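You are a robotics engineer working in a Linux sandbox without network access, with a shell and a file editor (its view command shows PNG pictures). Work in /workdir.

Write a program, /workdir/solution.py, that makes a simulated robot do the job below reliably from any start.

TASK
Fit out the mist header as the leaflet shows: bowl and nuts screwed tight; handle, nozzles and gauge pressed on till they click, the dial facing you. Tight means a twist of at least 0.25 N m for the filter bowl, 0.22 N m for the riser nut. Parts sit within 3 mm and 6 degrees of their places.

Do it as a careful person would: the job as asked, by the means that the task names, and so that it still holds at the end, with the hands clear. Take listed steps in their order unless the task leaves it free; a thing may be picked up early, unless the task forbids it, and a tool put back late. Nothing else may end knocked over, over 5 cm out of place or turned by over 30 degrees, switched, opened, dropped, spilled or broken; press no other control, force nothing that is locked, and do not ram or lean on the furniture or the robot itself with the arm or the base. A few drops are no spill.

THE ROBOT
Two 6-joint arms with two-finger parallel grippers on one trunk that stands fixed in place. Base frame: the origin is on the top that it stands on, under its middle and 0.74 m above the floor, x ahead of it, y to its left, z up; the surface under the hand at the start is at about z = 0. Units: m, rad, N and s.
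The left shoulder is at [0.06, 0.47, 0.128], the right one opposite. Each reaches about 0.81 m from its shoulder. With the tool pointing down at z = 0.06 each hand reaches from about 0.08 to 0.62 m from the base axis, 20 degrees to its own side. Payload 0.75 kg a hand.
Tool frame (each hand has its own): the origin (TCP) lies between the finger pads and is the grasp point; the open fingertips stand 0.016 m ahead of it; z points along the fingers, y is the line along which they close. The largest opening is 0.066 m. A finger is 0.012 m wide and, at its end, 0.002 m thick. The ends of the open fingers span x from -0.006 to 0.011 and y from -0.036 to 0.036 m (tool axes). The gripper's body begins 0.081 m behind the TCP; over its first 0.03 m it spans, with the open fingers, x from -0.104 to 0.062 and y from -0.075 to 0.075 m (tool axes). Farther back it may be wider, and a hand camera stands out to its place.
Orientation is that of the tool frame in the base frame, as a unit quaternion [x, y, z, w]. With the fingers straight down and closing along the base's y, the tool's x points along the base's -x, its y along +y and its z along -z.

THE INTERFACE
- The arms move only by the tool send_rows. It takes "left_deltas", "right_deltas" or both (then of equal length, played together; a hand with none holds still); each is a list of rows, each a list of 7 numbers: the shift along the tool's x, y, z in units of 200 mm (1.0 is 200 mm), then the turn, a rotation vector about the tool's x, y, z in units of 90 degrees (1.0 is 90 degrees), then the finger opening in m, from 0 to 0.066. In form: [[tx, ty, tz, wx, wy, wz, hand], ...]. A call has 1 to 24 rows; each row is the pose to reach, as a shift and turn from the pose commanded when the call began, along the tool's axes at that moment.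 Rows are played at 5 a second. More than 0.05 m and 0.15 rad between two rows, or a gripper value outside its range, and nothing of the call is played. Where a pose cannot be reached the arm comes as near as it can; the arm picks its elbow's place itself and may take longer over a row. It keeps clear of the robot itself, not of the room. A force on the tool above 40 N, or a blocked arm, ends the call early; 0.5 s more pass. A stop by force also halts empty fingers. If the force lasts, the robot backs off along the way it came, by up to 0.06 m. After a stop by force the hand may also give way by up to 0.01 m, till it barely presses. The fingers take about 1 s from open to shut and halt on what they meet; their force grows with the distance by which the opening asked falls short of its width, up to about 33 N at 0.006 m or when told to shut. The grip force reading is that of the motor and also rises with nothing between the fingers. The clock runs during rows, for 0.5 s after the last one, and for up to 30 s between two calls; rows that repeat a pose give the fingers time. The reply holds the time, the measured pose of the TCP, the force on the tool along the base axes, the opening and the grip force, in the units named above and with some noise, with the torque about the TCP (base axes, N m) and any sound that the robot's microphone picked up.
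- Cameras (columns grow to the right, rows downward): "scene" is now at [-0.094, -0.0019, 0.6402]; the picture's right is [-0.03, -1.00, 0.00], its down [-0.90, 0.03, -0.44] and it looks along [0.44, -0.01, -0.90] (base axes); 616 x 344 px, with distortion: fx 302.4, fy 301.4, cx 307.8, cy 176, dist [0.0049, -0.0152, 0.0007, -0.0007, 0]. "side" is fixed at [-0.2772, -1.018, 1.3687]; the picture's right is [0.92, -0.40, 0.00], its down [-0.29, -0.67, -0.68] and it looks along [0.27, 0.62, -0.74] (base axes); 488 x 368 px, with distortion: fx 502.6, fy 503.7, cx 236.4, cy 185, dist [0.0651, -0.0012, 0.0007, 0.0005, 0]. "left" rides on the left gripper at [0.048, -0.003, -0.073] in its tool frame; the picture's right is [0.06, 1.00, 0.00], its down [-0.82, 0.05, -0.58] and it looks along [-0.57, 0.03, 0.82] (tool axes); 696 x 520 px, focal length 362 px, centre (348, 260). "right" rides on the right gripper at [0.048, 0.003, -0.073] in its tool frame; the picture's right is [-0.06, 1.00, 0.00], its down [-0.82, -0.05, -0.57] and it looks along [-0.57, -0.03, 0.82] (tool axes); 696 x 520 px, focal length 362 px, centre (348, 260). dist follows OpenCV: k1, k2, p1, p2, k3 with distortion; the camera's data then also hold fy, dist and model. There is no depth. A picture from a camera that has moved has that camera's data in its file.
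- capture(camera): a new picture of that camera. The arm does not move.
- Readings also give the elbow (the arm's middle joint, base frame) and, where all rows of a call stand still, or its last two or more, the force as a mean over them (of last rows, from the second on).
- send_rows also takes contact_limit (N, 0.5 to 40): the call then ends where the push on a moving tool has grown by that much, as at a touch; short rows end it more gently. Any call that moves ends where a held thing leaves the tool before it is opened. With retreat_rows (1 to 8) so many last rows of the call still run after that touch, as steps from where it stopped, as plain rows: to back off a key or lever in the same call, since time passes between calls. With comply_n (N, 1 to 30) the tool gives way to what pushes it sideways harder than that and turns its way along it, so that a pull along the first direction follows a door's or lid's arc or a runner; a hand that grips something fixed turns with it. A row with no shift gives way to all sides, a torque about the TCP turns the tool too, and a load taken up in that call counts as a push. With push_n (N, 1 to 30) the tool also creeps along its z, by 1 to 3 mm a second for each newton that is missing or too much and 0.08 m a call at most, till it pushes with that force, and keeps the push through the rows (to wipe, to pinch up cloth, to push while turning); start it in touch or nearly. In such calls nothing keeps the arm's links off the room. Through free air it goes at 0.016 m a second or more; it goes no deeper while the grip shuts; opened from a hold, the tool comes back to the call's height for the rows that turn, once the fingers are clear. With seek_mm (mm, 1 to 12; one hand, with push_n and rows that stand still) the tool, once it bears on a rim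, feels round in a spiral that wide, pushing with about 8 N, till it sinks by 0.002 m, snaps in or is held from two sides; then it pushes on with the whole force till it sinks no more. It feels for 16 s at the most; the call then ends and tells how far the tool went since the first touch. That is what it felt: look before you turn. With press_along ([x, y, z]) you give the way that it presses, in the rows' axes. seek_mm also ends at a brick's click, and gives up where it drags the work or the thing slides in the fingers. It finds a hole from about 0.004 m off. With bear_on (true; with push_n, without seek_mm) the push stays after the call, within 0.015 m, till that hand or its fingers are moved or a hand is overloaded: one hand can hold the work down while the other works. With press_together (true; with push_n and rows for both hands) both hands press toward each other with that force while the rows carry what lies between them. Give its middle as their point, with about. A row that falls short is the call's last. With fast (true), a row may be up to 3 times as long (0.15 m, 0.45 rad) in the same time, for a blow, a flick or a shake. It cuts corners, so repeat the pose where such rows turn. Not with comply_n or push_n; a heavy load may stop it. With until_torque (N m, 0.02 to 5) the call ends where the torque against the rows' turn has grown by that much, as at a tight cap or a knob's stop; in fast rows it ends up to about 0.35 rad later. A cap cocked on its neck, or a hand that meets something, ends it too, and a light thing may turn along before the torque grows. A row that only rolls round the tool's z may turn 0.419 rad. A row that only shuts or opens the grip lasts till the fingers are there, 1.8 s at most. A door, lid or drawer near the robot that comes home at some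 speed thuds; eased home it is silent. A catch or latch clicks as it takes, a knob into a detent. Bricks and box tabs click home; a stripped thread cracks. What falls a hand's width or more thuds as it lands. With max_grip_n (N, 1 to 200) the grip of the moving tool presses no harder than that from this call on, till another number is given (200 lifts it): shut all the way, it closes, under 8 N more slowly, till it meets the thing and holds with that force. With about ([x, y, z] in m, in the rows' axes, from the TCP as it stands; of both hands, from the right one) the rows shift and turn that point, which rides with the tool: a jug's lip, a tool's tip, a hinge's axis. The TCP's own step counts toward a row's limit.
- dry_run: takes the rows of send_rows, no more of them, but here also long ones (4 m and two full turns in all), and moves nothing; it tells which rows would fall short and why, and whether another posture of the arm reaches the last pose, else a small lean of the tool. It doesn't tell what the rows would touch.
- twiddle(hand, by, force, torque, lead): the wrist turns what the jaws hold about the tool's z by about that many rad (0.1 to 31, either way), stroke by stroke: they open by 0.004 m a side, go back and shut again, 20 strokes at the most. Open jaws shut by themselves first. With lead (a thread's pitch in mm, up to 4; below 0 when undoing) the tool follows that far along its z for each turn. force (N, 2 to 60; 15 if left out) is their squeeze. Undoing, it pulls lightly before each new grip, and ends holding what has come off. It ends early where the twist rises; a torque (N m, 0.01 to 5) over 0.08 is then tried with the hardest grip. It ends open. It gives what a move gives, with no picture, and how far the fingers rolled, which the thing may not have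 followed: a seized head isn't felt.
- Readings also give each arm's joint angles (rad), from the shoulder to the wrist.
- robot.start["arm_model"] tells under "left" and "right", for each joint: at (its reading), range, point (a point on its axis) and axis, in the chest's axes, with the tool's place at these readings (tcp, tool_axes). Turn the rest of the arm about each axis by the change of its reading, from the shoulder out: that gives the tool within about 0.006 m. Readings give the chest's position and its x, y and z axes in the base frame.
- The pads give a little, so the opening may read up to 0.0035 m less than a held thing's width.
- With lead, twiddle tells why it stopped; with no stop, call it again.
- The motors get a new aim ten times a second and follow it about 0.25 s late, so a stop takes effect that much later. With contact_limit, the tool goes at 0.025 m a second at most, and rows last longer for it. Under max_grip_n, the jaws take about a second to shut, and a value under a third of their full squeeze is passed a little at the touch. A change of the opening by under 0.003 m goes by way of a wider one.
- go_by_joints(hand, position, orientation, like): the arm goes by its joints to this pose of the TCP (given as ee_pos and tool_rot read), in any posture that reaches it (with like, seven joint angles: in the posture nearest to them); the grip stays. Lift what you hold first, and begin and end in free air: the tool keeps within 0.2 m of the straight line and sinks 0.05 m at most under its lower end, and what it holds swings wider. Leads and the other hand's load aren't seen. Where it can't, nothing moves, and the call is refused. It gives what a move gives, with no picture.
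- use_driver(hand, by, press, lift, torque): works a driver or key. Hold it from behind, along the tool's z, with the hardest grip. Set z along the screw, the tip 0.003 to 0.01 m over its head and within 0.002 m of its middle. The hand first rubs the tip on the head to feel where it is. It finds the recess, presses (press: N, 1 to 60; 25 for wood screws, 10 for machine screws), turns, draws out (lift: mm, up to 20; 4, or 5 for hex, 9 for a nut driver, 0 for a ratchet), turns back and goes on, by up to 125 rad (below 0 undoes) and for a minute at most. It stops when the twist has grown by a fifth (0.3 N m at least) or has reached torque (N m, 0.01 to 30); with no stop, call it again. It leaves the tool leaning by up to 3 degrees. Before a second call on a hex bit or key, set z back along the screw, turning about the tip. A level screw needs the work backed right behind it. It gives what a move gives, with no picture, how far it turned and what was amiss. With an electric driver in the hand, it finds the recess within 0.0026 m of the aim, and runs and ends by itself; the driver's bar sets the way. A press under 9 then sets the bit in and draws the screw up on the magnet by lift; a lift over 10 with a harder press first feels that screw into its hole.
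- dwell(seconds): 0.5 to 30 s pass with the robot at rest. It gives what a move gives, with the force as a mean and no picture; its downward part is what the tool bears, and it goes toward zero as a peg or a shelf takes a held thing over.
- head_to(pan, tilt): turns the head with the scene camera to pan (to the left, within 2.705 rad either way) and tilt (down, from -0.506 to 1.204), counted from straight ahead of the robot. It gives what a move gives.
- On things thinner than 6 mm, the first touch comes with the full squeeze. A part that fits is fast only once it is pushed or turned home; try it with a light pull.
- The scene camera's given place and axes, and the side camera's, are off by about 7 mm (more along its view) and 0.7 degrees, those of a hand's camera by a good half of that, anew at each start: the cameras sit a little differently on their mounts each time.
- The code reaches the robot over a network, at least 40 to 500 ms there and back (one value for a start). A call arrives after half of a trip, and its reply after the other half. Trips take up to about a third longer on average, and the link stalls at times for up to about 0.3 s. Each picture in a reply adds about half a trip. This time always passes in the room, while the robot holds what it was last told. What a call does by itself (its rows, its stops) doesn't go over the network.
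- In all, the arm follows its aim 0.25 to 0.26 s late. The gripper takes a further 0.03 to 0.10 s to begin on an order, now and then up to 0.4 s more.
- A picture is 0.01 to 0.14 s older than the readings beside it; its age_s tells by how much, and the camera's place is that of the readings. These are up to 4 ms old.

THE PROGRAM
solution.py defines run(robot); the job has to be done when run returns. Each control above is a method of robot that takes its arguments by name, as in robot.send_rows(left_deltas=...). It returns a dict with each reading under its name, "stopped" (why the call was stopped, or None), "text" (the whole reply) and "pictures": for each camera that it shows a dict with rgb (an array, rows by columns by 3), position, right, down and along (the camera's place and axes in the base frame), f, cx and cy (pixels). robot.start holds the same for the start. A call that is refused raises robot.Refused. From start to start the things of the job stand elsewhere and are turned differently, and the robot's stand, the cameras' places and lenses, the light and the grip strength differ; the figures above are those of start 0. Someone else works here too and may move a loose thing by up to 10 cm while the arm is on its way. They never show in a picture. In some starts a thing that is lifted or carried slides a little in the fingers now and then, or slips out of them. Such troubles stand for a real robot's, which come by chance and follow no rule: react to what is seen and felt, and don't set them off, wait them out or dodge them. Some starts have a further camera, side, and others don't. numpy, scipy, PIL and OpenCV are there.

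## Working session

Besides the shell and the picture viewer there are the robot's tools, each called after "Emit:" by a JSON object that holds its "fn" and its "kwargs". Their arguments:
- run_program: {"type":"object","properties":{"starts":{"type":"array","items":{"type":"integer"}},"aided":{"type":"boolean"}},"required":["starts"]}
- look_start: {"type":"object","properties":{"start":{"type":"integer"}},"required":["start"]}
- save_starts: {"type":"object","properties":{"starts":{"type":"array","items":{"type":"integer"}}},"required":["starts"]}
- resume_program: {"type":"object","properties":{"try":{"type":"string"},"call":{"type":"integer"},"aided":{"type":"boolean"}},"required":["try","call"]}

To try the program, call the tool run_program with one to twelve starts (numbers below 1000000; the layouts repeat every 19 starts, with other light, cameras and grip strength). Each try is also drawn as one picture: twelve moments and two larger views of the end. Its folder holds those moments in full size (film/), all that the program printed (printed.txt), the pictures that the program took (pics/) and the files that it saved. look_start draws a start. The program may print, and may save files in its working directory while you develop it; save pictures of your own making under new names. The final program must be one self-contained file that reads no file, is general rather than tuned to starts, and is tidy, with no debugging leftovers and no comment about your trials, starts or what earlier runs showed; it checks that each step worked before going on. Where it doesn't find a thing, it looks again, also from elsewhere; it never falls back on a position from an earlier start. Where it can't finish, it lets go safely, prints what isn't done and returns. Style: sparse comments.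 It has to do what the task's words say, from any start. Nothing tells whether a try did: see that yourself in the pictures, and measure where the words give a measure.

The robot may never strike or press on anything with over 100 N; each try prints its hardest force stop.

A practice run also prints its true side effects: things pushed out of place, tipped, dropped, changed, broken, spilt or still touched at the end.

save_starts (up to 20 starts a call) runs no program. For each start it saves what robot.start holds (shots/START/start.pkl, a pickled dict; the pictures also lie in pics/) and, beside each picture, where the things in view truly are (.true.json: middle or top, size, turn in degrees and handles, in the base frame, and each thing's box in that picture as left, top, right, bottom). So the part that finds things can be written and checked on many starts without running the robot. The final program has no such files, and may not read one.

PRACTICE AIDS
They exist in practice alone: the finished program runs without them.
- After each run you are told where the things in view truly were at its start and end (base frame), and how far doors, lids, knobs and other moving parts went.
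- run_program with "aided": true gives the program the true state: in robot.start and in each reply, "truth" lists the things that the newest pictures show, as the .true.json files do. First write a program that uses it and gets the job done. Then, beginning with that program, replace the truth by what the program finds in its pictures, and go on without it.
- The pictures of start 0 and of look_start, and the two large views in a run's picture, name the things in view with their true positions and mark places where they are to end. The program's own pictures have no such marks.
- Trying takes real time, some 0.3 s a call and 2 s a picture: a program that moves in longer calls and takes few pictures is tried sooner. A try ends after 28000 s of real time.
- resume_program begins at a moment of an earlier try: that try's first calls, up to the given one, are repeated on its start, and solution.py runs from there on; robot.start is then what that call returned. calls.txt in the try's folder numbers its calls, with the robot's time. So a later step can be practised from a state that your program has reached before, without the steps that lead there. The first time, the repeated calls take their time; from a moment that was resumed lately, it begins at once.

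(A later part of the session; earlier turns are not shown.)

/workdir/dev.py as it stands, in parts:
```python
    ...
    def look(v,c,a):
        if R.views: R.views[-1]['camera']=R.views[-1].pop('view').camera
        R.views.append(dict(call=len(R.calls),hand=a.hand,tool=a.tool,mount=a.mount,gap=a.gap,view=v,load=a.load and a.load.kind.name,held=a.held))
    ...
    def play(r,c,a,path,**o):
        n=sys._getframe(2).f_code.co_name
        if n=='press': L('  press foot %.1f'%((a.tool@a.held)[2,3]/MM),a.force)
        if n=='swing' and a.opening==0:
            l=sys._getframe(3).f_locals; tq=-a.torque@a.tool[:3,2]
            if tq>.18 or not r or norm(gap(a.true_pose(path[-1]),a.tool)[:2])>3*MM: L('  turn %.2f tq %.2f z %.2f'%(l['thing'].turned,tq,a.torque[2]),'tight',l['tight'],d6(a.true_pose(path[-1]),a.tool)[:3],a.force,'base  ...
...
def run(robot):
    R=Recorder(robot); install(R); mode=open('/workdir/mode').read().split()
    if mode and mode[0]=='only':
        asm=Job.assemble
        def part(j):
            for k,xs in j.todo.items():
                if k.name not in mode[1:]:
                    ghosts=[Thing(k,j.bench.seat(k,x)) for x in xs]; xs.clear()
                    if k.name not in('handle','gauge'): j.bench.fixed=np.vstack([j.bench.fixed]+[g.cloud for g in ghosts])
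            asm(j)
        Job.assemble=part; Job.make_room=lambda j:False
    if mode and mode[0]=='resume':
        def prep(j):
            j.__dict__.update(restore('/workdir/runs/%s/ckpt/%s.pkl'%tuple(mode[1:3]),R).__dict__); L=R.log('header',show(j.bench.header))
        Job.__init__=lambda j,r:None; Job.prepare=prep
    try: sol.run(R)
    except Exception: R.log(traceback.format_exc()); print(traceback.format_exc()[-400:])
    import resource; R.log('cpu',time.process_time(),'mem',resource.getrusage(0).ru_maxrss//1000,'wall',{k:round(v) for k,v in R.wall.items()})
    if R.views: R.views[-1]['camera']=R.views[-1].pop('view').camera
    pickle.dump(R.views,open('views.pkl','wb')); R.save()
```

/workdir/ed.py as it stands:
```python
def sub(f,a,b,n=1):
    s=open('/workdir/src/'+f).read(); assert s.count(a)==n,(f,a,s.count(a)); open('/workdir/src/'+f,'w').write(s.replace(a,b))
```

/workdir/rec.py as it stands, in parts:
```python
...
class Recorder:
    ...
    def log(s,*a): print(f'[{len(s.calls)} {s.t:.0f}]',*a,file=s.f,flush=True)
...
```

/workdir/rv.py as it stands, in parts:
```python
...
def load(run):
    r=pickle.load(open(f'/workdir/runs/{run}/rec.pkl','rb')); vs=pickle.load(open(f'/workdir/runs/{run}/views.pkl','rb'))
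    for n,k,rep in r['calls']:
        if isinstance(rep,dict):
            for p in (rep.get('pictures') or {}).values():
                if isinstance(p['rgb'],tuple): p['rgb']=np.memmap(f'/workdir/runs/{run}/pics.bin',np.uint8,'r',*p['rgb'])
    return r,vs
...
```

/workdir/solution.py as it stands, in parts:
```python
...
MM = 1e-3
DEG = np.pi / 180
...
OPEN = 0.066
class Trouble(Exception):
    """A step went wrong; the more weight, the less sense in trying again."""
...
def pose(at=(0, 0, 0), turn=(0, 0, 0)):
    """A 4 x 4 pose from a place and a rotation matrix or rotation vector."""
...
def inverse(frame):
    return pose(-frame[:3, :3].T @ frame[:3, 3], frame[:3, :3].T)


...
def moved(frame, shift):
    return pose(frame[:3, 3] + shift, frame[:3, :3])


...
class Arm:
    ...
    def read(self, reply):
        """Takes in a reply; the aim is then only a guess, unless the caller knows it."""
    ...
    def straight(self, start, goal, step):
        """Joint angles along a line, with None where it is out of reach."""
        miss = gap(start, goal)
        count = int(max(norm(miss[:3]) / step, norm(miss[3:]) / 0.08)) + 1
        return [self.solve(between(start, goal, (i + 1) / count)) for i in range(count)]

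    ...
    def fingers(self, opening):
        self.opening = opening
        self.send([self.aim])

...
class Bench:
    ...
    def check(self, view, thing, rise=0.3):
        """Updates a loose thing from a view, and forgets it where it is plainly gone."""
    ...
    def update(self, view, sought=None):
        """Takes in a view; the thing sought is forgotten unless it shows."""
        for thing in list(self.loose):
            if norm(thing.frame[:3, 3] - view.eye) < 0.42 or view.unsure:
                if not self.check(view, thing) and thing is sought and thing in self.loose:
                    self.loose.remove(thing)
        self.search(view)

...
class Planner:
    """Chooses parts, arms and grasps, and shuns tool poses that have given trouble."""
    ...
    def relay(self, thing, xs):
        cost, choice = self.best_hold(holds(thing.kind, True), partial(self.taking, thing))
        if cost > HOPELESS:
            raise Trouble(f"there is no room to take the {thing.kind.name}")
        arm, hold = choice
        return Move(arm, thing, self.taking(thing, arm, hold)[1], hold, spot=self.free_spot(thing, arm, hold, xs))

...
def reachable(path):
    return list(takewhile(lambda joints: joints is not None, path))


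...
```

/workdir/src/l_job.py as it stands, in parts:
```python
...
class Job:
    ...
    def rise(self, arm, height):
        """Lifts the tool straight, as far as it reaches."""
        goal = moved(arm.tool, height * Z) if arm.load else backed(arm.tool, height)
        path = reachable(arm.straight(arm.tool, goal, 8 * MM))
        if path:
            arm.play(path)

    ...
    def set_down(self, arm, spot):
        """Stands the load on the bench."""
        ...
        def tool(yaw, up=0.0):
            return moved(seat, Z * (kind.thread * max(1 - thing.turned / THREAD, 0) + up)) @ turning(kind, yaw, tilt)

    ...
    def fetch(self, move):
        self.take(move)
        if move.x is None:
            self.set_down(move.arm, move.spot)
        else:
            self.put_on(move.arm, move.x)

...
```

```bash
cd /workdir && cat src/c_parts.py src/h_find.py src/i_arm.py
```

```text
# ---------------------------------------------------------------- the header and its parts

# The header's frame: origin on the bench under its middle, x along the pipe, y away from the robot.
VALVE_X, FILTER_X, GAUGE_X, STUB_XS, PIPE_Z = -190, -105, -25, (50, 120, 190), 42


def header_shape():
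    solids = [
        block((-245, -45, 0), (245, 45, 18), "wood"), pipe(13.75, -222, 219, PIPE_Z, "white"),
        pipe(16.15, -247.5, -222, PIPE_Z, "brass"), pipe(16.65, 216.8, 237.8, PIPE_Z, "white"),
        pipe(19.2, VALVE_X - 25.2, VALVE_X + 25.2, PIPE_Z, "white"),
        post(12.75, PIPE_Z, 66.4, "white", x=VALVE_X),
        block((VALVE_X - 4, -2.8, 66.4), (VALVE_X + 4, 2.8, 78.5), "brass"),
        post(26.6, 18, 40, "any", x=FILTER_X), post(27.65, 40, 63.7, "black", x=FILTER_X),
        post(20.2, 63.7, 79.4, "black", x=FILTER_X), post(19.75, 63.7, 81.4, "black", x=FILTER_X),
        disc(13.4, 81.4, "hole", x=FILTER_X), post(12.3, PIPE_Z, 60.2, "white", x=GAUGE_X),
        post(10.8, 60.2, 75.5, "brass", x=GAUGE_X), disc(6.6, 75.5, "bore", x=GAUGE_X)]
    solids += [pipe(16.7, x - 20.1, x + 20.1, PIPE_Z, "white") for x in (GAUGE_X, *STUB_XS)]
    for x in STUB_XS:
        solids += [post(12.1, PIPE_Z, 76.3, "white", x=x), post(11.45, PIPE_Z, 79.55, "white", x=x),
                   disc(6.4, 79.55, "bore", x=x)]
    for x in (-149, 12, 155):
        solids += [pipe(15.2, x - 5.8, x + 5.8, PIPE_Z, "grey"),
                   block((x - 5.1, -25.4, 18), (x + 5.1, 25.4, 29.4), "slate")]
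    solids += [disc(3.95, 18.3, "screw", x, y) for x in (-232.1, 232.1) for y in (-32.1, 32.1)]
    return joined(solids)


HEADER = header_shape()


class Kind:
    """A kind of part. Its frame has the origin under its foot and z up, as it is fitted.

    The fingers take it width wide at the height grip, with the point that lies ahead of the TCP.
    It waits with its foot at the height stand. On the header its foot comes to the first edge at
    the height mouth, and slides freely till it is travel short of its seat. All in mm. If it topples,
    it comes to rest after one of the turns in falls, which are in degrees.
    """

    def __init__(self, name, solids, width, grip, ahead, mouth, seat, travel=0, stand=0,
                 clicks=False, tight=0.0, period=0.0, play=16, falls=()):
        self.name, self.shape = name, joined(solids)
        self.clicks, self.tight, self.period = clicks, tight, period
        self.width, self.grip, self.ahead, self.mouth, self.seat, self.travel, self.stand = np.array(
            [width, grip, ahead, mouth, seat, travel, stand]) * MM
        self.cloud = self.shape.cloud(12 * MM)
        self.height, self.radius = self.cloud[:, 2].max(), norm(self.cloud[:, :2]).max()
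        self.opening = min(self.width + play * MM, OPEN)
        self.clearing = self.height - self.grip - self.ahead + 24 * MM
        self.entry, self.thread = self.mouth - self.seat, self.travel * bool(tight)
        self.middle = Z * self.height / 2
        toppled = [pose(turn=turn * DEG) @ pose(-self.middle) for turn in falls]
        self.lying = [moved(frame, -Z * carry(frame, self.cloud)[:, 2].min()) for frame in toppled]


SEAL = Kind("seal", [post(26.95, 1.7, 4.3, "orange"), disc(21, 4.3, "wood")],
            width=54, grip=2.5, ahead=8.5, mouth=81.4, seat=63.7, travel=9, stand=18)
SCREEN = Kind("screen", [post(12.55, 1.5, 11.5, "blue"), post(12.05, 11.5, 69.1, "mesh"),
                         post(12.55, 69.1, 77, "blue"), disc(9.3, 77, "hole")],
              width=25, grip=66, ahead=5, mouth=81.4, seat=64, travel=1, falls=[90 * Y])
BOWL = Kind("bowl", [post(26.85, 1.4, 24.6, "black"), post(24.5, 24.6, 76.4, "glass"),
                     post(21, 76.4, 84.6, "glass")],
            width=49, grip=50, ahead=5, mouth=142, seat=69, travel=10, tight=0.25, falls=[92.6 * Y])
RISER = Kind("riser", [post(5.9, 0, 14.9, "black"), post(11, 14.9, 17.8, "black"),
                       post(5.9, 17.8, 84.5, "black"), post(4.3, 84.5, 92.4, "black"),
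                       post(3.05, 92.4, 95.2, "black")],
             width=12, grip=72, ahead=5, mouth=79.55, seat=66, travel=1, stand=8, falls=[94.4 * Y])
NUT = Kind("nut", [post(17.35, 1.6, 18, "grey"), post(16.9, 18, 19.4, "grey"), disc(6.6, 19.4, "hole")],
           width=35, grip=12, ahead=9, mouth=161, seat=69, travel=7.5, tight=0.22)
NOZZLE = Kind("nozzle", [post(9.33, 0.9, 18.6, "green"), post(1.6, 18.6, 29.7, "green"),
                         post(8.35, 29.7, 32.1, "green")],
              width=19, grip=12, ahead=8, mouth=161, seat=150.5, travel=7, clicks=True, falls=[90 * Y])
HANDLE = Kind("handle", [block((-x, -y, 0), (x, y, z), "red")
                         for x, y, z in ((28.8, 5.75, 20), (27.9, 6.6, 20), (27.9, 5.75, 20.9))],
              width=14, grip=13, ahead=10, mouth=78.5, seat=66, travel=6, clicks=True, period=np.pi)
GAUGE = Kind("gauge", [drum(24.7, -8, 9.8, 56.2, "black"), drum(22.7, 9.8, 11.8, 56.2, "black"),
                       drum(25.4, -13.5, -8, 56.2, "steel"), drum(25.3, -13.6, -13.5, 56.2, "wood"),
                       drum(22.8, -13.7, -13.6, 56.2, "white"), drum(1.75, -13.9, -13.6, 57.7, "black"),
                       post(4.8, 0.9, 17.9, "brass"), post(8.3, 17.9, 24, "brass"), post(5, 24, 54, "brass")],
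             width=50, grip=56, ahead=9, mouth=75.5, seat=60, travel=7, clicks=True, period=2 * np.pi, play=10,
             falls=[-90 * X, 90 * X])

# The leaflet's steps, in order: a kind of part and where along the pipe they go.
STEPS = {SEAL: [FILTER_X], SCREEN: [FILTER_X], BOWL: [FILTER_X], RISER: STUB_XS, NUT: STUB_XS,
         NOZZLE: STUB_XS, HANDLE: [VALVE_X], GAUGE: [GAUGE_X]}

# The leaflet leans back from the line of its foot. The robot's body is its mast and the arms' feet.
LEAFLET = block((-210, 0, 0), (210, 3, 297), "white").at(pose(turn=-26.8 * DEG * X))
BODY = joined([post(60, 0, 65, "any", x=-5), post(36, 50, 400, "any").at(pose(turn=-18 * DEG * Y))]
              + [post(110, 0, 15, "any", x=60, y=y) + post(78, 0, 160, "any", x=60, y=y) for y in (470, -470)])
# ---------------------------------------------------------------- finding things

CELL = 4 * MM
GRID = np.stack(np.meshgrid(np.arange(-0.08, 0.7, CELL), np.arange(-0.62, 0.62, CELL), [0.0],
                            indexing="ij"), -1)[:, :, 0]
UNTELLING = [PAINT[name] for name in ("wood", "any", "hole", "brass")]


def lookup(image, pixels, outside=0.0):
    pixels = np.clip(pixels, -9, 9999).astype(np.float32)
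    return cv2.remap(image, pixels, None, cv2.INTER_LINEAR, borderValue=outside)


def spot_bar(view, height, areas):
    """Where something that lies about along y shows best; areas(x, y) gives its paints, in mm."""
    pixels = view.project(GRID + height * Z)
    run = np.arange(-70, 71) * CELL / MM
    u, v = np.meshgrid(run, run, indexing="ij")
    best = (-1.0, None)
    for yaw in np.arange(-120, -59, 2) * DEG:
        paints = areas(u * np.cos(yaw) + v * np.sin(yaw), v * np.cos(yaw) - u * np.sin(yaw))
        worth = sum(cv2.filter2D(lookup(view.likeness(PAINT[name]), pixels), -1,
                                 (area / area.sum()).astype(np.float32), borderType=cv2.BORDER_CONSTANT)
                    for name, area in paints.items())
        at = np.unravel_index(worth.argmax(), worth.shape)
        best = max(best, (worth[at], upright(GRID[at], yaw)), key=lambda option: option[0])
    return best[1]


def spot_header(view):
    """The header's pose, or None: a white bar on wood, with the dark filter head near one end."""
    def areas(x, y):
        head = np.hypot(x - FILTER_X, y)
        return {"white": (abs(x - 10) < 222) & (abs(y) < 9) & (head > 34), "black": head < 20,
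                "wood": (abs(x) < 262) & (abs(y) < 45) & (head > 45) & ((abs(y) > 30) | (x > 248))}

    guess = spot_bar(view, 50 * MM, areas)
    found = fit(view, lambda frame: outline(view, HEADER.at(frame), spacing=2), guess,
                doubt(guess, (15, 15, 1), (0.3, 0.3, 3)), search=8, reaches=(3, 2, 2))
    return upright(found.frame[:3, 3] * (1, 1, 0), yaw_of(found.frame)) if found.good(0.45) else None


def spot_leaflet(view, header):
    """The pose of the leaflet's foot, which stands behind the header, or None."""
    inside = np.array([(x, 0, z) for x in np.linspace(-200, 200, 21) for z in (6, 14)]
                      + [(x, 0, z) for x in (-203, 203) for z in range(20, 200, 12)]) * MM
    outside = np.array([(x, 0, -8) for x in np.linspace(-200, 200, 42)]
                       + [(x, 0, z) for x in (-219, 219) for z in range(20, 200, 12)]) * MM
    lean = pose(turn=LEAFLET.frames[0, :3, :3])
    paper = view.likeness(PAINT["steel"])
    shifts = np.stack(np.meshgrid(np.arange(-0.2, 0.2, CELL), np.arange(0.08, 0.3, CELL), [0]), -1)
    places, best = carry(header, shifts.reshape(-1, 1, 3)), (0.35, None)
    for yaw in yaw_of(header) + np.arange(-20, 21, 1.5) * DEG:
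        turn = pose(turn=Z * yaw) @ lean
        worth = (lookup(paper, view.project(places + carry(turn, inside)), 0.3)
                 - lookup(paper, view.project(places + carry(turn, outside)), 0.3)).mean(1)
        best = max(best, (worth.max(), upright(places[worth.argmax(), 0], yaw)), key=lambda option: option[0])
    return best[1]


def dial_marks():
    """The edges of the ticks, the needle and the hub on the gauge's dial, which lies sunk behind its rim."""
    lines, middle = [], np.array([0, -12.4, 56.2])
    for n in range(-6, 7):
        way = np.array([np.sin(n * np.pi / 8), 0, np.cos(n * np.pi / 8)])
        radii = np.arange(3 if n == -6 else 18.7 if n % 3 else 17.4, 20.7, 0.45)
        for side in (1, -1):
            lines += [(middle + r * way + 0.4 * side * np.cross(Y, way), side * way) for r in radii]
        lines += [(middle + (radii[0] - 0.4) * way, np.cross(Y, way))] * 3 * (n > -6)
    for angle in np.linspace(0, 2 * np.pi, 30, endpoint=False):
        way = np.array([np.sin(angle), 0, np.cos(angle)])
        lines.append((middle + 1.8 * way, -np.cross(Y, way)))
    points, tangents = map(np.array, zip(*lines))
    change = 0.6 * (PALETTE[PAINT["black"]] - PALETTE[PAINT["white"]]) @ TONES.T
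    return Outline(points * MM, tangents, np.tile(change, (len(points), 1)))


DIAL = dial_marks()


def close_outline(view, kind, around, frame):
    """The edges of a part that is seen from close by."""
    line = outline(view, kind.shape.at(frame), around, spacing=3)
    return line + DIAL.at(frame) if kind is GAUGE and carry(inverse(frame), view.eye)[1] < -30 * MM else line


def uncovered(view, shape):
    """The pixels in which none of shape shows, other than its wood."""
    mask = np.zeros(view.free.shape, np.uint8)
    angle = (np.arange(12) + 0.5) * np.pi / 6
    ring = np.array([(np.cos(a), np.sin(a), z) for a in angle for z in (-1, 1)])
    for frame, half, boxy, paints in zip(*shape.fields()):
        corners = carry(frame, (np.sign(ring) if boxy else ring) * half)
        if paints[0] != PAINT["wood"] and (corners - view.eye).dot(view.camera[:3, 2]).max() > 0.02:
            pixels = np.clip(view.project(corners), -9999, 9999).astype(np.int32)
            cv2.fillConvexPoly(mask, cv2.convexHull(pixels), 1)
    return (view.free & (cv2.dilate(mask, np.ones((3, 3), np.uint8)) == 0)).astype(np.float32)


def probes(view, shape):
    """Points that show shape from this view with their paints, and points just around it."""
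    pixels = view.project(shape.cloud(15 * MM))
    low, high = pixels.min(0), pixels.max(0)
    step = max(norm(high - low) / 36, 0.7)
    grid = np.stack(np.meshgrid(*(np.arange(a - 5 * step, b + 5 * step, step) for a, b in zip(low, high))), -1)
    rays = view.rays(grid.reshape(-1, 2))
    depth, paint, _ = shape.cast(view.eye, rays)
    hit = (paint != PAINT["wood"]).astype(np.uint8).reshape(grid.shape[:2])
    around = cv2.dilate(hit, np.ones((9, 9), np.uint8)) > cv2.dilate(hit, np.ones((3, 3), np.uint8))
    points = view.eye + rays * np.where(np.isfinite(depth), depth, np.median(depth[hit.ravel() > 0]))[:, None]
    inner, outer = (at[::len(at) // 70 + 1] for at in map(np.flatnonzero, (~np.isin(paint, UNTELLING), around)))
    return points[inner], paint[inner], points[outer]


def resemblance(view, shape, shifts, clear):
    """How well shape, shifted by each of shifts, stands out from the bench in the clear pixels."""
    inner, paints, outer = probes(view, shape)
    inner, outer = (view.project(points + shifts[:, None]) for points in (inner, outer))
    own, beside = np.zeros(inner.shape[:2]), np.zeros(outer.shape[:2])
    for paint in set(paints):
        own[:, paints == paint] = lookup(view.likeness(paint), inner[:, paints == paint])
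        beside = np.maximum(beside, lookup(view.likeness(paint), outer))
    inner, outer = lookup(clear, inner), lookup(clear, outer)
    return (((own * inner).sum(1) / (inner.sum(1) + 0.1 * len(paints))
             - (beside * outer).sum(1) / (outer.sum(1) + 1e-3)) * np.minimum(inner.mean(1) / 0.5, 1))


def sightings(view, kind, stances, clear, count=5):
    """The poses at which a part shows best, each in one of the stances."""
    def alike(a, b):
        return norm(carry(a, kind.middle) - carry(b, kind.middle)) < 0.03 and a[:3, 2] @ b[:3, 2] > 0.5

    paints = set(kind.shape.paints.ravel()) - set(UNTELLING)
    hint = np.max([view.likeness(paint) for paint in paints], 0) * clear
    found = []
    for stance in stances:
        keys = carry(stance, [(x * kind.width, 0, kind.grip) for x in (0, -0.45, 0.45)])
        cells = GRID[np.max([lookup(hint, view.project(GRID + key)) for key in keys], 0) > 0.5]
        cells = cells[(cells - view.eye) @ view.camera[:3, 2] > 0.08]
        tiles = np.floor(cells[:, :2] / 0.1) @ (100, 1)
        for tile in np.unique(tiles):
            near = cells[tiles == tile]
            middle = near.mean(0)
            worth = resemblance(view, kind.shape.at(moved(stance, middle)), near - middle, clear)
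            found += [(worth[i], moved(stance, near[i])) for i in np.flatnonzero(worth > 0.25)]
    best = []
    for _, frame in sorted(found, key=lambda option: -option[0]):
        if len(best) < count and not any(alike(frame, other) for other in best):
            best.append(frame)
    return best


# ---------------------------------------------------------------- moving an arm

def dead_band(joints):
    """A joint stays put while its aim leads it by its sag, give or take its friction."""
    upper, fore = np.sin(joints[1]), np.sin(joints[1] + joints[2])
    sag = np.array([0, -16.6 * upper - 10.8 * fore, -9.7 * fore, 0, -1, 0])
    return sag * 1e-3, (np.array([4, 3, 4, 1.5, 1.5, 3]) + 0.5 * np.abs(sag)) * 1e-3


def pulled_in(chain, tool, reach):
    """The pose, shifted level toward the shoulder till the wrist is within reach of it."""
    wrist = chain.wrist(tool)
    excess = norm(wrist[:2]) - np.sqrt(max(reach ** 2 - wrist[2] ** 2, 0.02))
    return moved(tool, -max(excess, 0) * unit(wrist * (1, 1, 0)))


def sweep(chain, start, goal, shift=0.03, turn=0.11, samples=8):
    """Joint angles from start to goal, in steps that shift and turn the tool by no more than that."""
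    tools = [chain.forward(joints) for joints in np.linspace(start, goal, samples + 1)]
    steps = np.array([gap(a, b) for a, b in zip(tools, tools[1:])])
    count = int(samples * max(norm(steps[:, :3]).max() / shift, norm(steps[:, 3:]).max() / turn)) + 1
    return list(np.linspace(start, goal, count + 1)[1:])


class Arm:
    """Moves a hand to true poses, and keeps track of the aim that the motors have.

    load is the thing in the fingers, and held its pose in the tool frame.
    """

    def __init__(self, robot, hand):
        self.robot, self.hand, self.side = robot, hand, 1 if hand == "left" else -1
        self.chain = Chain(robot.start["arm_model"][hand], robot.start["chest position"])
        self.misreading = Misreading(self.chain)
        self.mount = camera_mount(hand)
        self.opening, self.load, self.held, self.clicked = OPEN, None, None, False
        self.read(robot.start)

    def read(self, reply):
        """Takes in a reply; the aim is then only a guess, unless the caller knows it."""
        joints = self.chain.from_reading(reply[self.hand + "_joint angles"])
        tool, jacobian = self.chain.jacobian(joints)
        slope, miss = jacobian[:3], reply[self.hand + "_ee_pos"] - tool[:3, 3]
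        self.joints = joints + slope.T @ np.linalg.solve(slope @ slope.T + 0.05 * np.eye(3), miss)
        self.gap, self.force, self.torque = (
            np.array(reply[self.hand + key]) for key in ("_finger_gap", "_force", "_ft_torque"))
        self.aim, self.sure = self.joints, False
        return reply

    def true_pose(self, joints):
        return nudged(self.chain.forward(joints), self.misreading.error(joints))

    @property
    def tool(self):
        return self.true_pose(self.joints)

    @property
    def shape(self):
        """The arm's links and its gripper, with some to spare."""
        lean = pose(self.chain.shoulder, Z * self.joints[0]) @ pose(turn=Y * self.joints[1])
        fore = lean @ pose(Z * self.chain.upper, Y * self.joints[2])
        return (block((-75, -45, 0), (45, 45, 340), "any").at(lean) + post(42, -30, 320, "any").at(fore)
                + gripper(self.gap).at(self.tool))

    def solve(self, tool, spare=0.0, rounds=3):
        """The joint readings at which the tool truly has this pose, or None."""
        joints = self.chain.solve(pulled_in(self.chain, tool, 0.595), -1e-3)
        for _ in range(rounds):
            if joints is not None:
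                joints = self.chain.solve(nudged(tool, -self.misreading.error(joints)), spare)
        return joints

    def set_aim(self, aim):
        """Gives the motors their aim outright; rows only shift it, and their small errors add up."""
        aim = np.clip(aim, *self.chain.limits)
        tool = self.chain.forward(aim)
        try:
            reply = self.read(self.robot.go_by_joints(
                hand=self.hand, position=tool[:3, 3].tolist(),
                orientation=Rotation.from_matrix(tool[:3, :3]).as_quat().tolist(),
                like=self.chain.to_reading(aim)))
        except self.robot.Refused:
            return
        if not reply["stopped"]:
            self.aim, self.sure = aim, True

    def regain_aim(self):
        self.set_aim(self.joints + dead_band(self.joints)[0])

    def settle(self, goal, within):
        """Corrects the last few millimetres, mainly sideways; tells how far off the tool stays."""
        for left in range(4, -1, -1):
            joints, miss = self.solve(goal), norm(gap(self.tool, goal)[:3] * (1, 1, 0.4))
            if joints is None or miss < within or miss > 15 * MM or not left:
                return miss
            way = np.sign(joints - self.joints) * (np.abs(joints - self.joints) > 0.7e-3)
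            sag, friction = dead_band(joints)
            self.set_aim(joints + sag + way * np.maximum(friction, way * (self.aim - self.joints - sag)))

    def send(self, aims, **options):
        start, sure = inverse(self.chain.forward(self.aim)), self.sure
        steps = [start @ self.chain.forward(aim) for aim in aims]
        rows = [[*(s[:3, 3] / 0.2).tolist(), *(rotvec(s) / (np.pi / 2)).tolist(), float(self.opening)]
                for s in steps]
        try:
            reply = self.read(self.robot.send_rows(**{self.hand + "_deltas": rows}, **options))
        except self.robot.Refused as refusal:
            self.sure = False
            raise Trouble(f"a move was refused ({refusal})") from None
        self.clicked |= any(sound in reply["text"] for sound in ("heard: snap", "heard: click"))
        halted = reply["stopped"] or "out of reach" in reply["text"]
        if not halted:
            self.aim, self.sure = aims[-1], sure
        if self.load and (self.gap < self.load.kind.width - 6 * MM or "left the tool" in reply["text"]):
            name, self.load = self.load.kind.name, None
            raise Trouble(f"the {name} slipped out of the fingers")
        if halted and not (reply["stopped"] and "until_torque" in options):
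            raise Trouble(reply["stopped"] or "the arm can't get there")
        return reply

    def play(self, path, **options):
        """Takes the joints along path, each led by its sag and friction; tells if it went all the way."""
        if any(joints is None for joints in path):
            raise Trouble("the place is out of reach")
        aims, joints = [self.aim], self.joints
        for goal in path:
            step = np.where(np.abs(goal - joints) > 1e-3, goal - joints, 0)
            joints = joints + step
            sag, friction = dead_band(joints)
            aims += sweep(self.chain, aims[-1], joints + sag + np.sign(step) * friction, 0.045, 0.14, 1)
        return not any(self.send(aims[i:i + 24], **options)["stopped"] for i in range(1, len(aims), 24))

    def straight(self, start, goal, step):
        """Joint angles along a line, with None where it is out of reach."""
        miss = gap(start, goal)
        count = int(max(norm(miss[:3]) / step, norm(miss[3:]) / 0.08)) + 1
        return [self.solve(between(start, goal, (i + 1) / count)) for i in range(count)]

    def line(self, goal, step=6 * MM):
        return self.play(self.straight(self.tool, goal, step))

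    def relax(self):
        self.play([self.joints])

    def fingers(self, opening):
        self.opening = opening
        self.send([self.aim])

    def look(self):
        view = View(self.robot.capture(camera=self.hand)["pictures"][self.hand])
        view.camera = self.tool @ self.mount
        hide_fingers(view, self.tool, self.gap)
        return view

    def find_mount(self, picture):
        """Finds how the camera sits from the open fingers in its picture."""
        view = View(picture)
        view.camera = camera_mount(self.hand)
        found = max((fit(view, finger_outline(self.gap).at, pose(view.camera[:3, 2] * depth * MM),
                         doubt(np.eye(4), 6, 0.4), view.eye, 45, (10, 6, 4, 2.5, 2))
                     for depth in range(-12, 13, 3)), key=lambda option: option.share)
        if found.good(0.8):
            self.mount = inverse(found.frame) @ view.camera
        return found.good(0.8)

    def find_self(self, view, header, around):
        """Corrects the tool's pose, and the view's, by where the header shows among things around."""
        tool = self.tool
        held = self.load.kind.shape.at(tool @ self.held) if self.load else Shape()
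        found = fit(view, lambda frame: outline(view, HEADER.at(frame), around.at(frame @ inverse(header)) + held),
                    header, self.misreading.weight(self.joints), about=tool[:3, 3],
                    search=50, reaches=(12, 8, 6, 4, 2.5, 2, 2))
        seen = found.good(0.55, 100) or found.good(0.7, 50)
        if seen:
            error = gap(self.chain.forward(self.joints), header @ inverse(found.frame) @ tool)
            self.misreading.learn(self.joints, error, found.weight)
            view.camera = self.tool @ self.mount
        return seen

    def find_load(self, view, around):
        """Finds how the load sits in the fingers: about as before, unless it has plainly slid or swivelled."""
        kind, tool = self.load.kind, self.tool
        guess, roll = tool @ self.held, 5 if kind is GAUGE else 1
        trace, grip = partial(close_outline, view, kind, around), carry(guess, Z * kind.grip)

        def widely(frame):
            return fit(view, trace, frame, doubt(tool, (4, 0.5, 4), (roll, 3, 0.5)), grip, 30, (12, 8, 6, 4, 3, 2, 2))

        firm = fit(view, trace, guess, doubt(tool, (0.8, 0.3, 0.5), (0.4 * roll, 0.6, 0.3)), grip, 0, (4, 3, 2, 2))
        slid = widely(guess)
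        oddness = norm(gap(firm.frame, slid.frame) / np.repeat((4 * MM, 3 * DEG), 3)) ** 2
        found = slid if slid.count > (1.15 + 0.1 * oddness) * firm.count + 5 else firm
        if kind is GAUGE and not found.good(0.8):
            turns = [pose(turn=tool[:3, 1] * a * DEG) @ pose(turn=guess[:3, 1] * b * DEG)
                     for a in range(-40, 41, 8) for b in (-7, 0, 7)]
            other = max((widely(twist(0, turn[:3, :3], grip) @ guess) for turn in turns), key=lambda f: f.share)
            found = other if other.good(max(found.share + 0.12, 0.5), 100) else found
        if found.good(0.4):
            self.held = inverse(tool) @ found.frame
        return found.good(0.4)
```

```bash
cd /workdir && cat rec.py wrapper.txt build.py && diff -r src_v6 src | wc -l; cat src/a_geom.py src/e_fit.py
```

```text
"""dev: recorder around the robot"""
import pickle,os,re,time,numpy as np
np.set_printoptions(linewidth=220,suppress=True,precision=1)
class Recorder:
    def __init__(s,robot):
        s.r=robot; s.start=robot.start; s.Refused=robot.Refused; s.calls=[]; s.truth=robot.start.get('truth'); s.f=open('log.txt','w'); s.t=0; s.wall={}; s.pics=open('pics.bin','wb')
        m=re.search(r'start(\d+)',os.getcwd()); s.n=int(m.group(1)) if m else -1
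    def log(s,*a): print(f'[{len(s.calls)} {s.t:.0f}]',*a,file=s.f,flush=True)
    def __getattr__(s,name):
        def call(**k):
            t0=time.time()
            try: r=getattr(s.r,name)(**k)
            except s.Refused as e:
                s.calls.append((name,k,e.args)); s.log('REFUSED',name,e); raise
            s.wall[name]=s.wall.get(name,0)+time.time()-t0; s.calls.append((name,k,s.light(r))); s.t=r.get('time',s.t)
            if r.get('truth') is not None and name=='capture': s.truth=r['truth']
            extra=[l for l in r['text'].split('\n') if not re.match(r'(time|(left|right)_(ee_pos|tool_rot|force|ft_torque|finger_gap|finger_force|joint angles|elbow)|chest position|chest axes|head pan, tilt|(left|right)_mean force|(left|right) joints allow[^:]*|stops so far):',l)] if name!='capture' else []
            if extra or r.get('stopped'): s.log('  <',name,{a:b for a,b in k.items() if 'deltas' not in a and a not in('position','orientation','like')},r.get('stopped'),extra)
            return r
        return call
    def light(s,r):
        r=dict(r); r['pictures']={c:dict(p) for c,p in (r.get('pictures') or {}).items()}
        for p in r['pictures'].values():
            a=np.ascontiguousarray(p['rgb']); p['rgb']=(s.pics.tell(),a.shape); s.pics.write(a.tobytes())
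        return r
    def save(s):
        s.f.flush(); s.pics.close(); pickle.dump({'calls':s.calls,'start':s.start},open('rec.pkl','wb'))
import sys; sys.path.insert(0,'/workdir'); from dev import run
import glob,sys
src=''.join(open(f).read() for f in sorted(glob.glob('/workdir/src/*.py')))
open('/workdir/sol.py','w').write(src.rstrip()+'\n')
if len(sys.argv)>1: open('/workdir/solution.py','w').write(src.rstrip()+'\n')
177
"""Fits out the mist header: seal, screen, bowl, risers, nuts, nozzles, handle and gauge."""
from contextlib import suppress
from functools import lru_cache, partial
from itertools import permutations, product, takewhile

import cv2
import numpy as np
from scipy.spatial.transform import Rotation

MM = 1e-3
DEG = np.pi / 180
X, Y, Z = np.eye(3)
OPEN = 0.066


class Trouble(Exception):
    """A step went wrong; the more weight, the less sense in trying again."""

    def __init__(self, what, weight=1):
        super().__init__(what)
        self.weight = weight


# ---------------------------------------------------------------- geometry

def pose(at=(0, 0, 0), turn=(0, 0, 0)):
    """A 4 x 4 pose from a place and a rotation matrix or rotation vector."""
    turn = np.asarray(turn, float)
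    out = np.eye(4)
    out[:3, :3] = turn if turn.ndim == 2 else cv2.Rodrigues(turn)[0]
    out[:3, 3] = at
    return out


def inverse(frame):
    return pose(-frame[:3, :3].T @ frame[:3, 3], frame[:3, :3].T)


def carry(frame, points):
    return np.asarray(points, float) @ frame[:3, :3].T + frame[:3, 3]


def rotvec(frame):
    return Rotation.from_matrix(frame[:3, :3]).as_rotvec()


def unit(v):
    v = np.asarray(v, float)
    return v / np.maximum(np.linalg.norm(v, axis=-1, keepdims=True), 1e-12)


def norm(v):
    return np.linalg.norm(v, axis=-1)


def wrap(angle, period=2 * np.pi):
    return (angle + period / 2) % period - period / 2


def yaw_of(frame):
    return np.arctan2(frame[1, 0], frame[0, 0])


def upright(at, yaw=0.0):
    return pose(at, (0, 0, yaw))


def moved(frame, shift):
    return pose(frame[:3, 3] + shift, frame[:3, :3])


def twist(shift, turn, about):
    """The motion that turns about a point and then shifts."""
    out = pose(turn=turn)
    out[:3, 3] = about - out[:3, :3] @ about + shift
    return out


def nudged(frame, step):
    return twist(step[:3], step[3:], frame[:3, 3]) @ frame


def gap(a, b):
    """The shift and turn from pose a to pose b, along the base axes."""
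    return np.r_[b[:3, 3] - a[:3, 3], rotvec(b @ inverse(a))]


def between(a, b, share):
    step = rotvec(inverse(a) @ b) * share
    return pose(a[:3, 3] + share * (b[:3, 3] - a[:3, 3]), a[:3, :3] @ pose(turn=step)[:3, :3])


def cheapest(options, default=(np.inf, None)):
    return min(options, key=lambda option: option[0], default=default)


def slide(view, line, reach):
    """The shift in the picture, up to reach pixels, that lays the outline best on edges."""
    step = 2.0 if reach > 12 else 1.0
    line = line.only(slice(None, None, len(line) // 250 + 1))
    pixels, normals = line.flat(view)
    run = np.arange(-reach, reach + 0.1, step)
    shifts = np.stack(np.meshgrid(run, run), -1).reshape(-1, 2)
    spots = pixels[:, None] + shifts
    across = 1.2 * step * normals[:, None]
    change = view.sample(spots + across, 0.7 * step) - view.sample(spots - across, 0.7 * step)
    size = norm(line.change)[:, None]
    rise = np.einsum("nkc,nc->nk", change, line.change / size)
    worth = np.clip(rise / (0.5 * size), 0, 1) * (rise / (norm(change) + 1e-3)) ** 4
    worth = np.where(view.shows(spots), worth, 0.2).mean(0)
    worth *= 1 - 0.15 * (norm(shifts) / reach) ** 2
    return shifts[worth.argmax()]


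class Fit:
    """A pose fitted to a picture; share is the part of the outline that lies on edges."""

    def __init__(self, frame, share=0.0, count=0, weight=None):
        self.frame, self.share, self.count, self.weight = frame, share, count, weight

    def good(self, share=0.55, count=25):
        return self.share >= share and self.count >= count


def doubt(frame, shift, turn):
    """The weight of a guess that is good to so many mm and degrees along a frame's axes."""
    axes = np.kron(np.eye(2), frame[:3, :3])
    sigma = np.r_[np.ones(3) * shift * MM, np.ones(3) * turn * DEG]
    return axes @ np.diag(sigma ** -2) @ axes.T


def fit(view, trace, guess, weight, about=None, search=0, reaches=(6, 4, 2.5, 2)):
    """Moves a pose till the outline trace(pose) lies on the picture's edges.

    The guess holds it back with weight, as a shift and a turn about the point about.
    """
    about = guess[:3, 3] if about is None else about
    pivot = carry(inverse(guess), about)
    frame, seen = guess, np.zeros((6, 6))
    for reach in (None,) * bool(search) + tuple(reaches):
        line = trace(frame)
        if len(line) < 8:
            return Fit(guess)
        if reach is None:
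            offset = line.flat(view)[1] @ slide(view, line, search)
            clear, scale = np.ones(len(line)), 1e3
        else:
            (offset, clear), scale = find_edges(view, line, reach), 0.25 * reach + 0.2
        at = carry(frame, pivot)
        slope, step = slopes(view, line, at), np.zeros(6)
        strain = np.r_[at - about, rotvec(frame @ inverse(guess))]
        for soft in (3, 2, 1.5, 1, 1):
            trust = clear / (1 + ((offset - slope @ step) / (soft * scale)) ** 2) ** 2
            trust = trust / (max(scale, 1.0) if reach else 4.0) ** 2
            seen = slope.T @ (slope * trust[:, None])
            step = np.linalg.solve(seen + weight, slope.T @ (trust * offset) - weight @ strain)
        frame = twist(step[:3], step[3:], at) @ frame
    on_edge = (np.abs(offset - slope @ step) < 1.2) & (clear > 0.25)
    return Fit(frame, on_edge.mean(), int(on_edge.sum()), seen)
```

```bash
cd /workdir && diff src_v6/l_job.py src/l_job.py; diff src_v6/j_bench.py src/j_bench.py | head -120; awk 'length>120{print FILENAME": "FNR}' src/*.py
```

```text
9c9
<         self.bench = self.planner = self.busy = self.attempt = self.unchecked = None
---
>         self.bench = self.planner = self.busy = self.attempt = self.touched = self.unchecked = None
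84a85
>             known = list(self.bench.loose)
85a87,96
>             for thing in list(self.bench.loose):
>                 if thing.kind in self.bench.upset and thing not in known:
>                     self.look_closer(thing)
> 
>     def look_closer(self, thing):
>         """Finds a part anew from close above, where it shows whether and how it has fallen."""
>         arm = min(self.arms, key=lambda arm: norm(arm.chain.shoulder - thing.middle))
>         self.hover(arm, thing.middle + 0.09 * Z, 0)
>         self.bench.loose.remove(thing)
>         self.bench.search(arm.look())
122a134
>         self.touched = kind
169c181,182
<         if not self.bench.check(arm.look(), thing):
---
>         self.bench.update(arm.look(), thing)
>         if thing not in self.bench.loose:
335a349
>                 self.bench.upset.add(kind)
346c360
<             self.unchecked = self.attempt = None
---
>             self.unchecked = self.attempt = self.touched = None
391a406,407
>         if self.touched:
>             self.bench.upset.add(self.touched)
16a17,24
>     @property
>     def middle(self):
>         return carry(self.frame, self.kind.middle)
> 
>     @property
>     def lying(self):
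>         return self.frame[2, 2] < 0.5
> 
18c26
<         return norm(self.frame[:2, 3] - other.frame[:2, 3]) <= 0.8 * (self.kind.radius + other.kind.radius)
---
>         return norm((self.middle - other.middle)[:2]) <= 0.8 * (self.kind.radius + other.kind.radius)
22c30
<     """The header, the parts that are loose or fitted, and the stands that parts wait on."""
---
>     """The header, the parts that are loose or fitted, the stands that parts wait on, and what may have fallen."""
28c36
<         self.loose, self.fitted, self.stands = [], [], {}
---
>         self.loose, self.fitted, self.stands, self.upset = [], [], {}, set()
45c53
<         kind, guess = thing.kind, thing.frame if guess is None else guess
---
>         kind, guess = thing.kind, Thing(thing.kind, thing.frame if guess is None else guess)
47,48c55,58
<         stand = post(30, -8, 14, "wood") if kind is RISER and guess[2, 3] < 0.02 else Shape()
<         scale = view.f * MM / norm(guess[:3, 3] - view.eye)
---
>         about = guess.middle if guess.lying else guess.frame[:3, 3]
>         stand = post(30, -8, 14, "wood") if kind is RISER and about[2] < 0.02 and not guess.lying else Shape()
>         scale = view.f * MM / norm(about - view.eye)
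>         weight = doubt(np.eye(4), (far, far, rise), (lean, lean, 20 if kind.period or guess.lying else 0.01))
50,51c60,61
<                    guess, doubt(upright(guess[:3, 3]), (far, far, rise), (lean, lean, 20 if kind.period else 0.01)),
<                    search=int(min(1.5 * far * scale, 40)), reaches=(8, 5, 3, 2, 2) if scale > 1 else (4, 3, 2, 2))
---
>                    guess.frame, weight, about, int(min(1.5 * far * scale, 40)),
>                    (8, 5, 3, 2, 2) if scale > 1 else (4, 3, 2, 2))
63c73
<         if thing.kind.stand and thing.unsure > 6:
---
>         if thing.kind.stand and thing.unsure > 6 and not thing.lying:
82c92,95
<             for _, frame in sightings(view, kind, stances(kind), clear):
---
>             frames = sightings(view, kind, standing(kind), clear)
>             if kind in self.upset:
>                 frames += sightings(view, kind, fallen(kind), clear, 12)
>             for frame in frames:
84,85c97,98
<                 options.append((found.share * (1 - 10 * (kind.stand - frame[2, 3])),
<                                 Thing(kind, levelled(frame, found.frame), 10 + view.unsure)))
---
>                 thing = Thing(kind, levelled(frame, found.frame), 10 + view.unsure)
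>                 options.append((found.share * (1 if thing.lying else 1 - 10 * (kind.stand - frame[2, 3])), thing))
138,139c151,152
< def stances(kind):
<     """The poses, about the origin, in which a part may be found."""
---
> def standing(kind):
>     """The poses, about the origin, in which a part may wait."""
141a155,159
> 
> 
> def fallen(kind):
>     """The poses, about the origin, in which a part may lie."""
>     return [pose(turn=Z * yaw) @ frame for yaw in np.arange(24) * 15 * DEG for frame in kind.lying]
```

```bash
cd /workdir && python3 - <<'E'
from ed import sub
sub('src/l_job.py','''        self.bench.update(arm.look(), thing)
        if thing not in self.bench.loose:
            raise Trouble(f"the {thing.kind.name} didn't stay''','''        if not self.bench.check(arm.look(), thing):
            raise Trouble(f"the {thing.kind.name} didn't stay''')
sub('src/l_job.py','''            self.set_down(move.arm, move.spot)
        else:''','''            self.set_down(move.arm, move.spot)
            self.touched = None
        else:''')
sub('dev.py','''    if mode and mode[0]=='only':
''','''    if mode and mode[0]=='drill':
        kinds,what,arg=eval(open('/workdir/drills').read())[R.n]; mode=['only']+kinds.split(); done=[]
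        asm0=Job.assemble
        def one(j):
            for k,xs in j.todo.items(): del xs[1:]
            asm0(j)
        Job.assemble=one
        Job.tighten=lambda j,t,s:setattr(t,'turned',1)
        nm=Planner.next_move
        def next_move(p,kind,xs):
            ly=[t for t in p.bench.loose if t.kind is kind and t.lying]
            return p.relay(ly[0],xs) if ly else nm(p,kind,xs)
        Planner.next_move=next_move
        if what=='drop':
            po=Job.put_on
            def put_on(j,arm,x):
                if arm.load.kind.name==mode[-1] and not done:
                    done.append(1); j.rise(arm,arg[0]*MM); t=arm.tool
                    arm.play(reachable(arm.straight(t,t@pose(turn=Y*arg[1]*DEG),.006))); R.log('DROP at',(arm.tool@arm.held)[:3,3]/MM)
                    j.attempt=None; th,arm.load=arm.load,None; arm.fingers(OPEN); raise Trouble('the part slipped (drill)')
                return po(j,arm,x)
            Job.put_on=put_on
        if what=='miss':
            lo=Job.lower
            def lower(j,arm,seat,tries):
                if len(done)<arg[2]:
                    done.append(1); R.log('FORCED MISS'); arm.held=inverse(arm.tool)@moved(arm.tool@arm.held,np.array([arg[0],arg[1],0])*MM)
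                return lo(j,arm,seat,tries)
            Job.lower=lower
    if mode and mode[0]=='only':
''')
E
cat > drills <<'E'
{122:('gauge','miss',(3.5,0,1)),114:('gauge','miss',(-3.5,0,1)),117:('gauge','drop',(20,20)),118:('gauge','drop',(50,-25)),
119:('riser','drop',(30,25)),120:('riser nozzle','drop',(50,25)),121:('screen','drop',(30,25)),123:('bowl','drop',(10,30)),
124:('riser nut','drop',(80,25)),125:('handle','drop',(80,25))}
E
echo drill > mode; python3 build.py; cp wrapper.txt solution.py; python3 -c "import dev"
```

```text
Traceback (most recent call last):
  File "<stdin>", line 2, in <module>
  File "/workdir/ed.py", line 2, in sub
    s=open('/workdir/src/'+f).read(); assert s.count(a)==n,(f,a,s.count(a)); open('/workdir/src/'+f,'w').write(s.replace(a,b))
      ~~~~^^^^^^^^^^^^^^^^^^^
FileNotFoundError: [Errno 2] No such file or directory: '/workdir/src/src/l_job.py'
```

```bash
cd /workdir && python3 - <<'E'
from ed import sub
sub('l_job.py','''        self.bench.update(arm.look(), thing)
        if thing not in self.bench.loose:
            raise Trouble(f"the {thing.kind.name} didn't stay''','''        if not self.bench.check(arm.look(), thing):
            raise Trouble(f"the {thing.kind.name} didn't stay''')
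sub('l_job.py','''            self.set_down(move.arm, move.spot)
        else:''','''            self.set_down(move.arm, move.spot)
            self.touched = None
        else:''')
sub('../dev.py','''    if mode and mode[0]=='only':
''','''    if mode and mode[0]=='drill':
        kinds,what,arg=eval(open('/workdir/drills').read())[R.n]; mode=['only']+kinds.split(); done=[]
        asm0=Job.assemble
        def one(j):
            for k,xs in j.todo.items(): del xs[1:]
            asm0(j)
        Job.assemble=one
        Job.tighten=lambda j,t,s:setattr(t,'turned',1)
        nm=Planner.next_move
        def next_move(p,kind,xs):
            ly=[t for t in p.bench.loose if t.kind is kind and t.lying]
            return p.relay(ly[0],xs) if ly else nm(p,kind,xs)
        Planner.next_move=next_move
        if what=='drop':
            po=Job.put_on
            def put_on(j,arm,x):
                if arm.load.kind.name==mode[-1] and not done:
                    done.append(1); j.rise(arm,arg[0]*MM); t=arm.tool
                    arm.play(reachable(arm.straight(t,t@pose(turn=Y*arg[1]*DEG),.006))); R.log('DROP at',(arm.tool@arm.held)[:3,3]/MM)
                    j.attempt=None; th,arm.load=arm.load,None; arm.fingers(OPEN); raise Trouble('the part slipped (drill)')
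                return po(j,arm,x)
            Job.put_on=put_on
        if what=='miss':
            lo=Job.lower
            def lower(j,arm,seat,tries):
                if len(done)<arg[2]:
                    done.append(1); R.log('FORCED MISS'); arm.held=inverse(arm.tool)@moved(arm.tool@arm.held,np.array([arg[0],arg[1],0])*MM)
                return lo(j,arm,seat,tries)
            Job.lower=lower
    if mode and mode[0]=='only':
''')
E
python3 build.py; cat solution.py; python3 -c "import dev"; cat mode
```

```text
import sys; sys.path.insert(0,'/workdir'); from dev import run
drill
```

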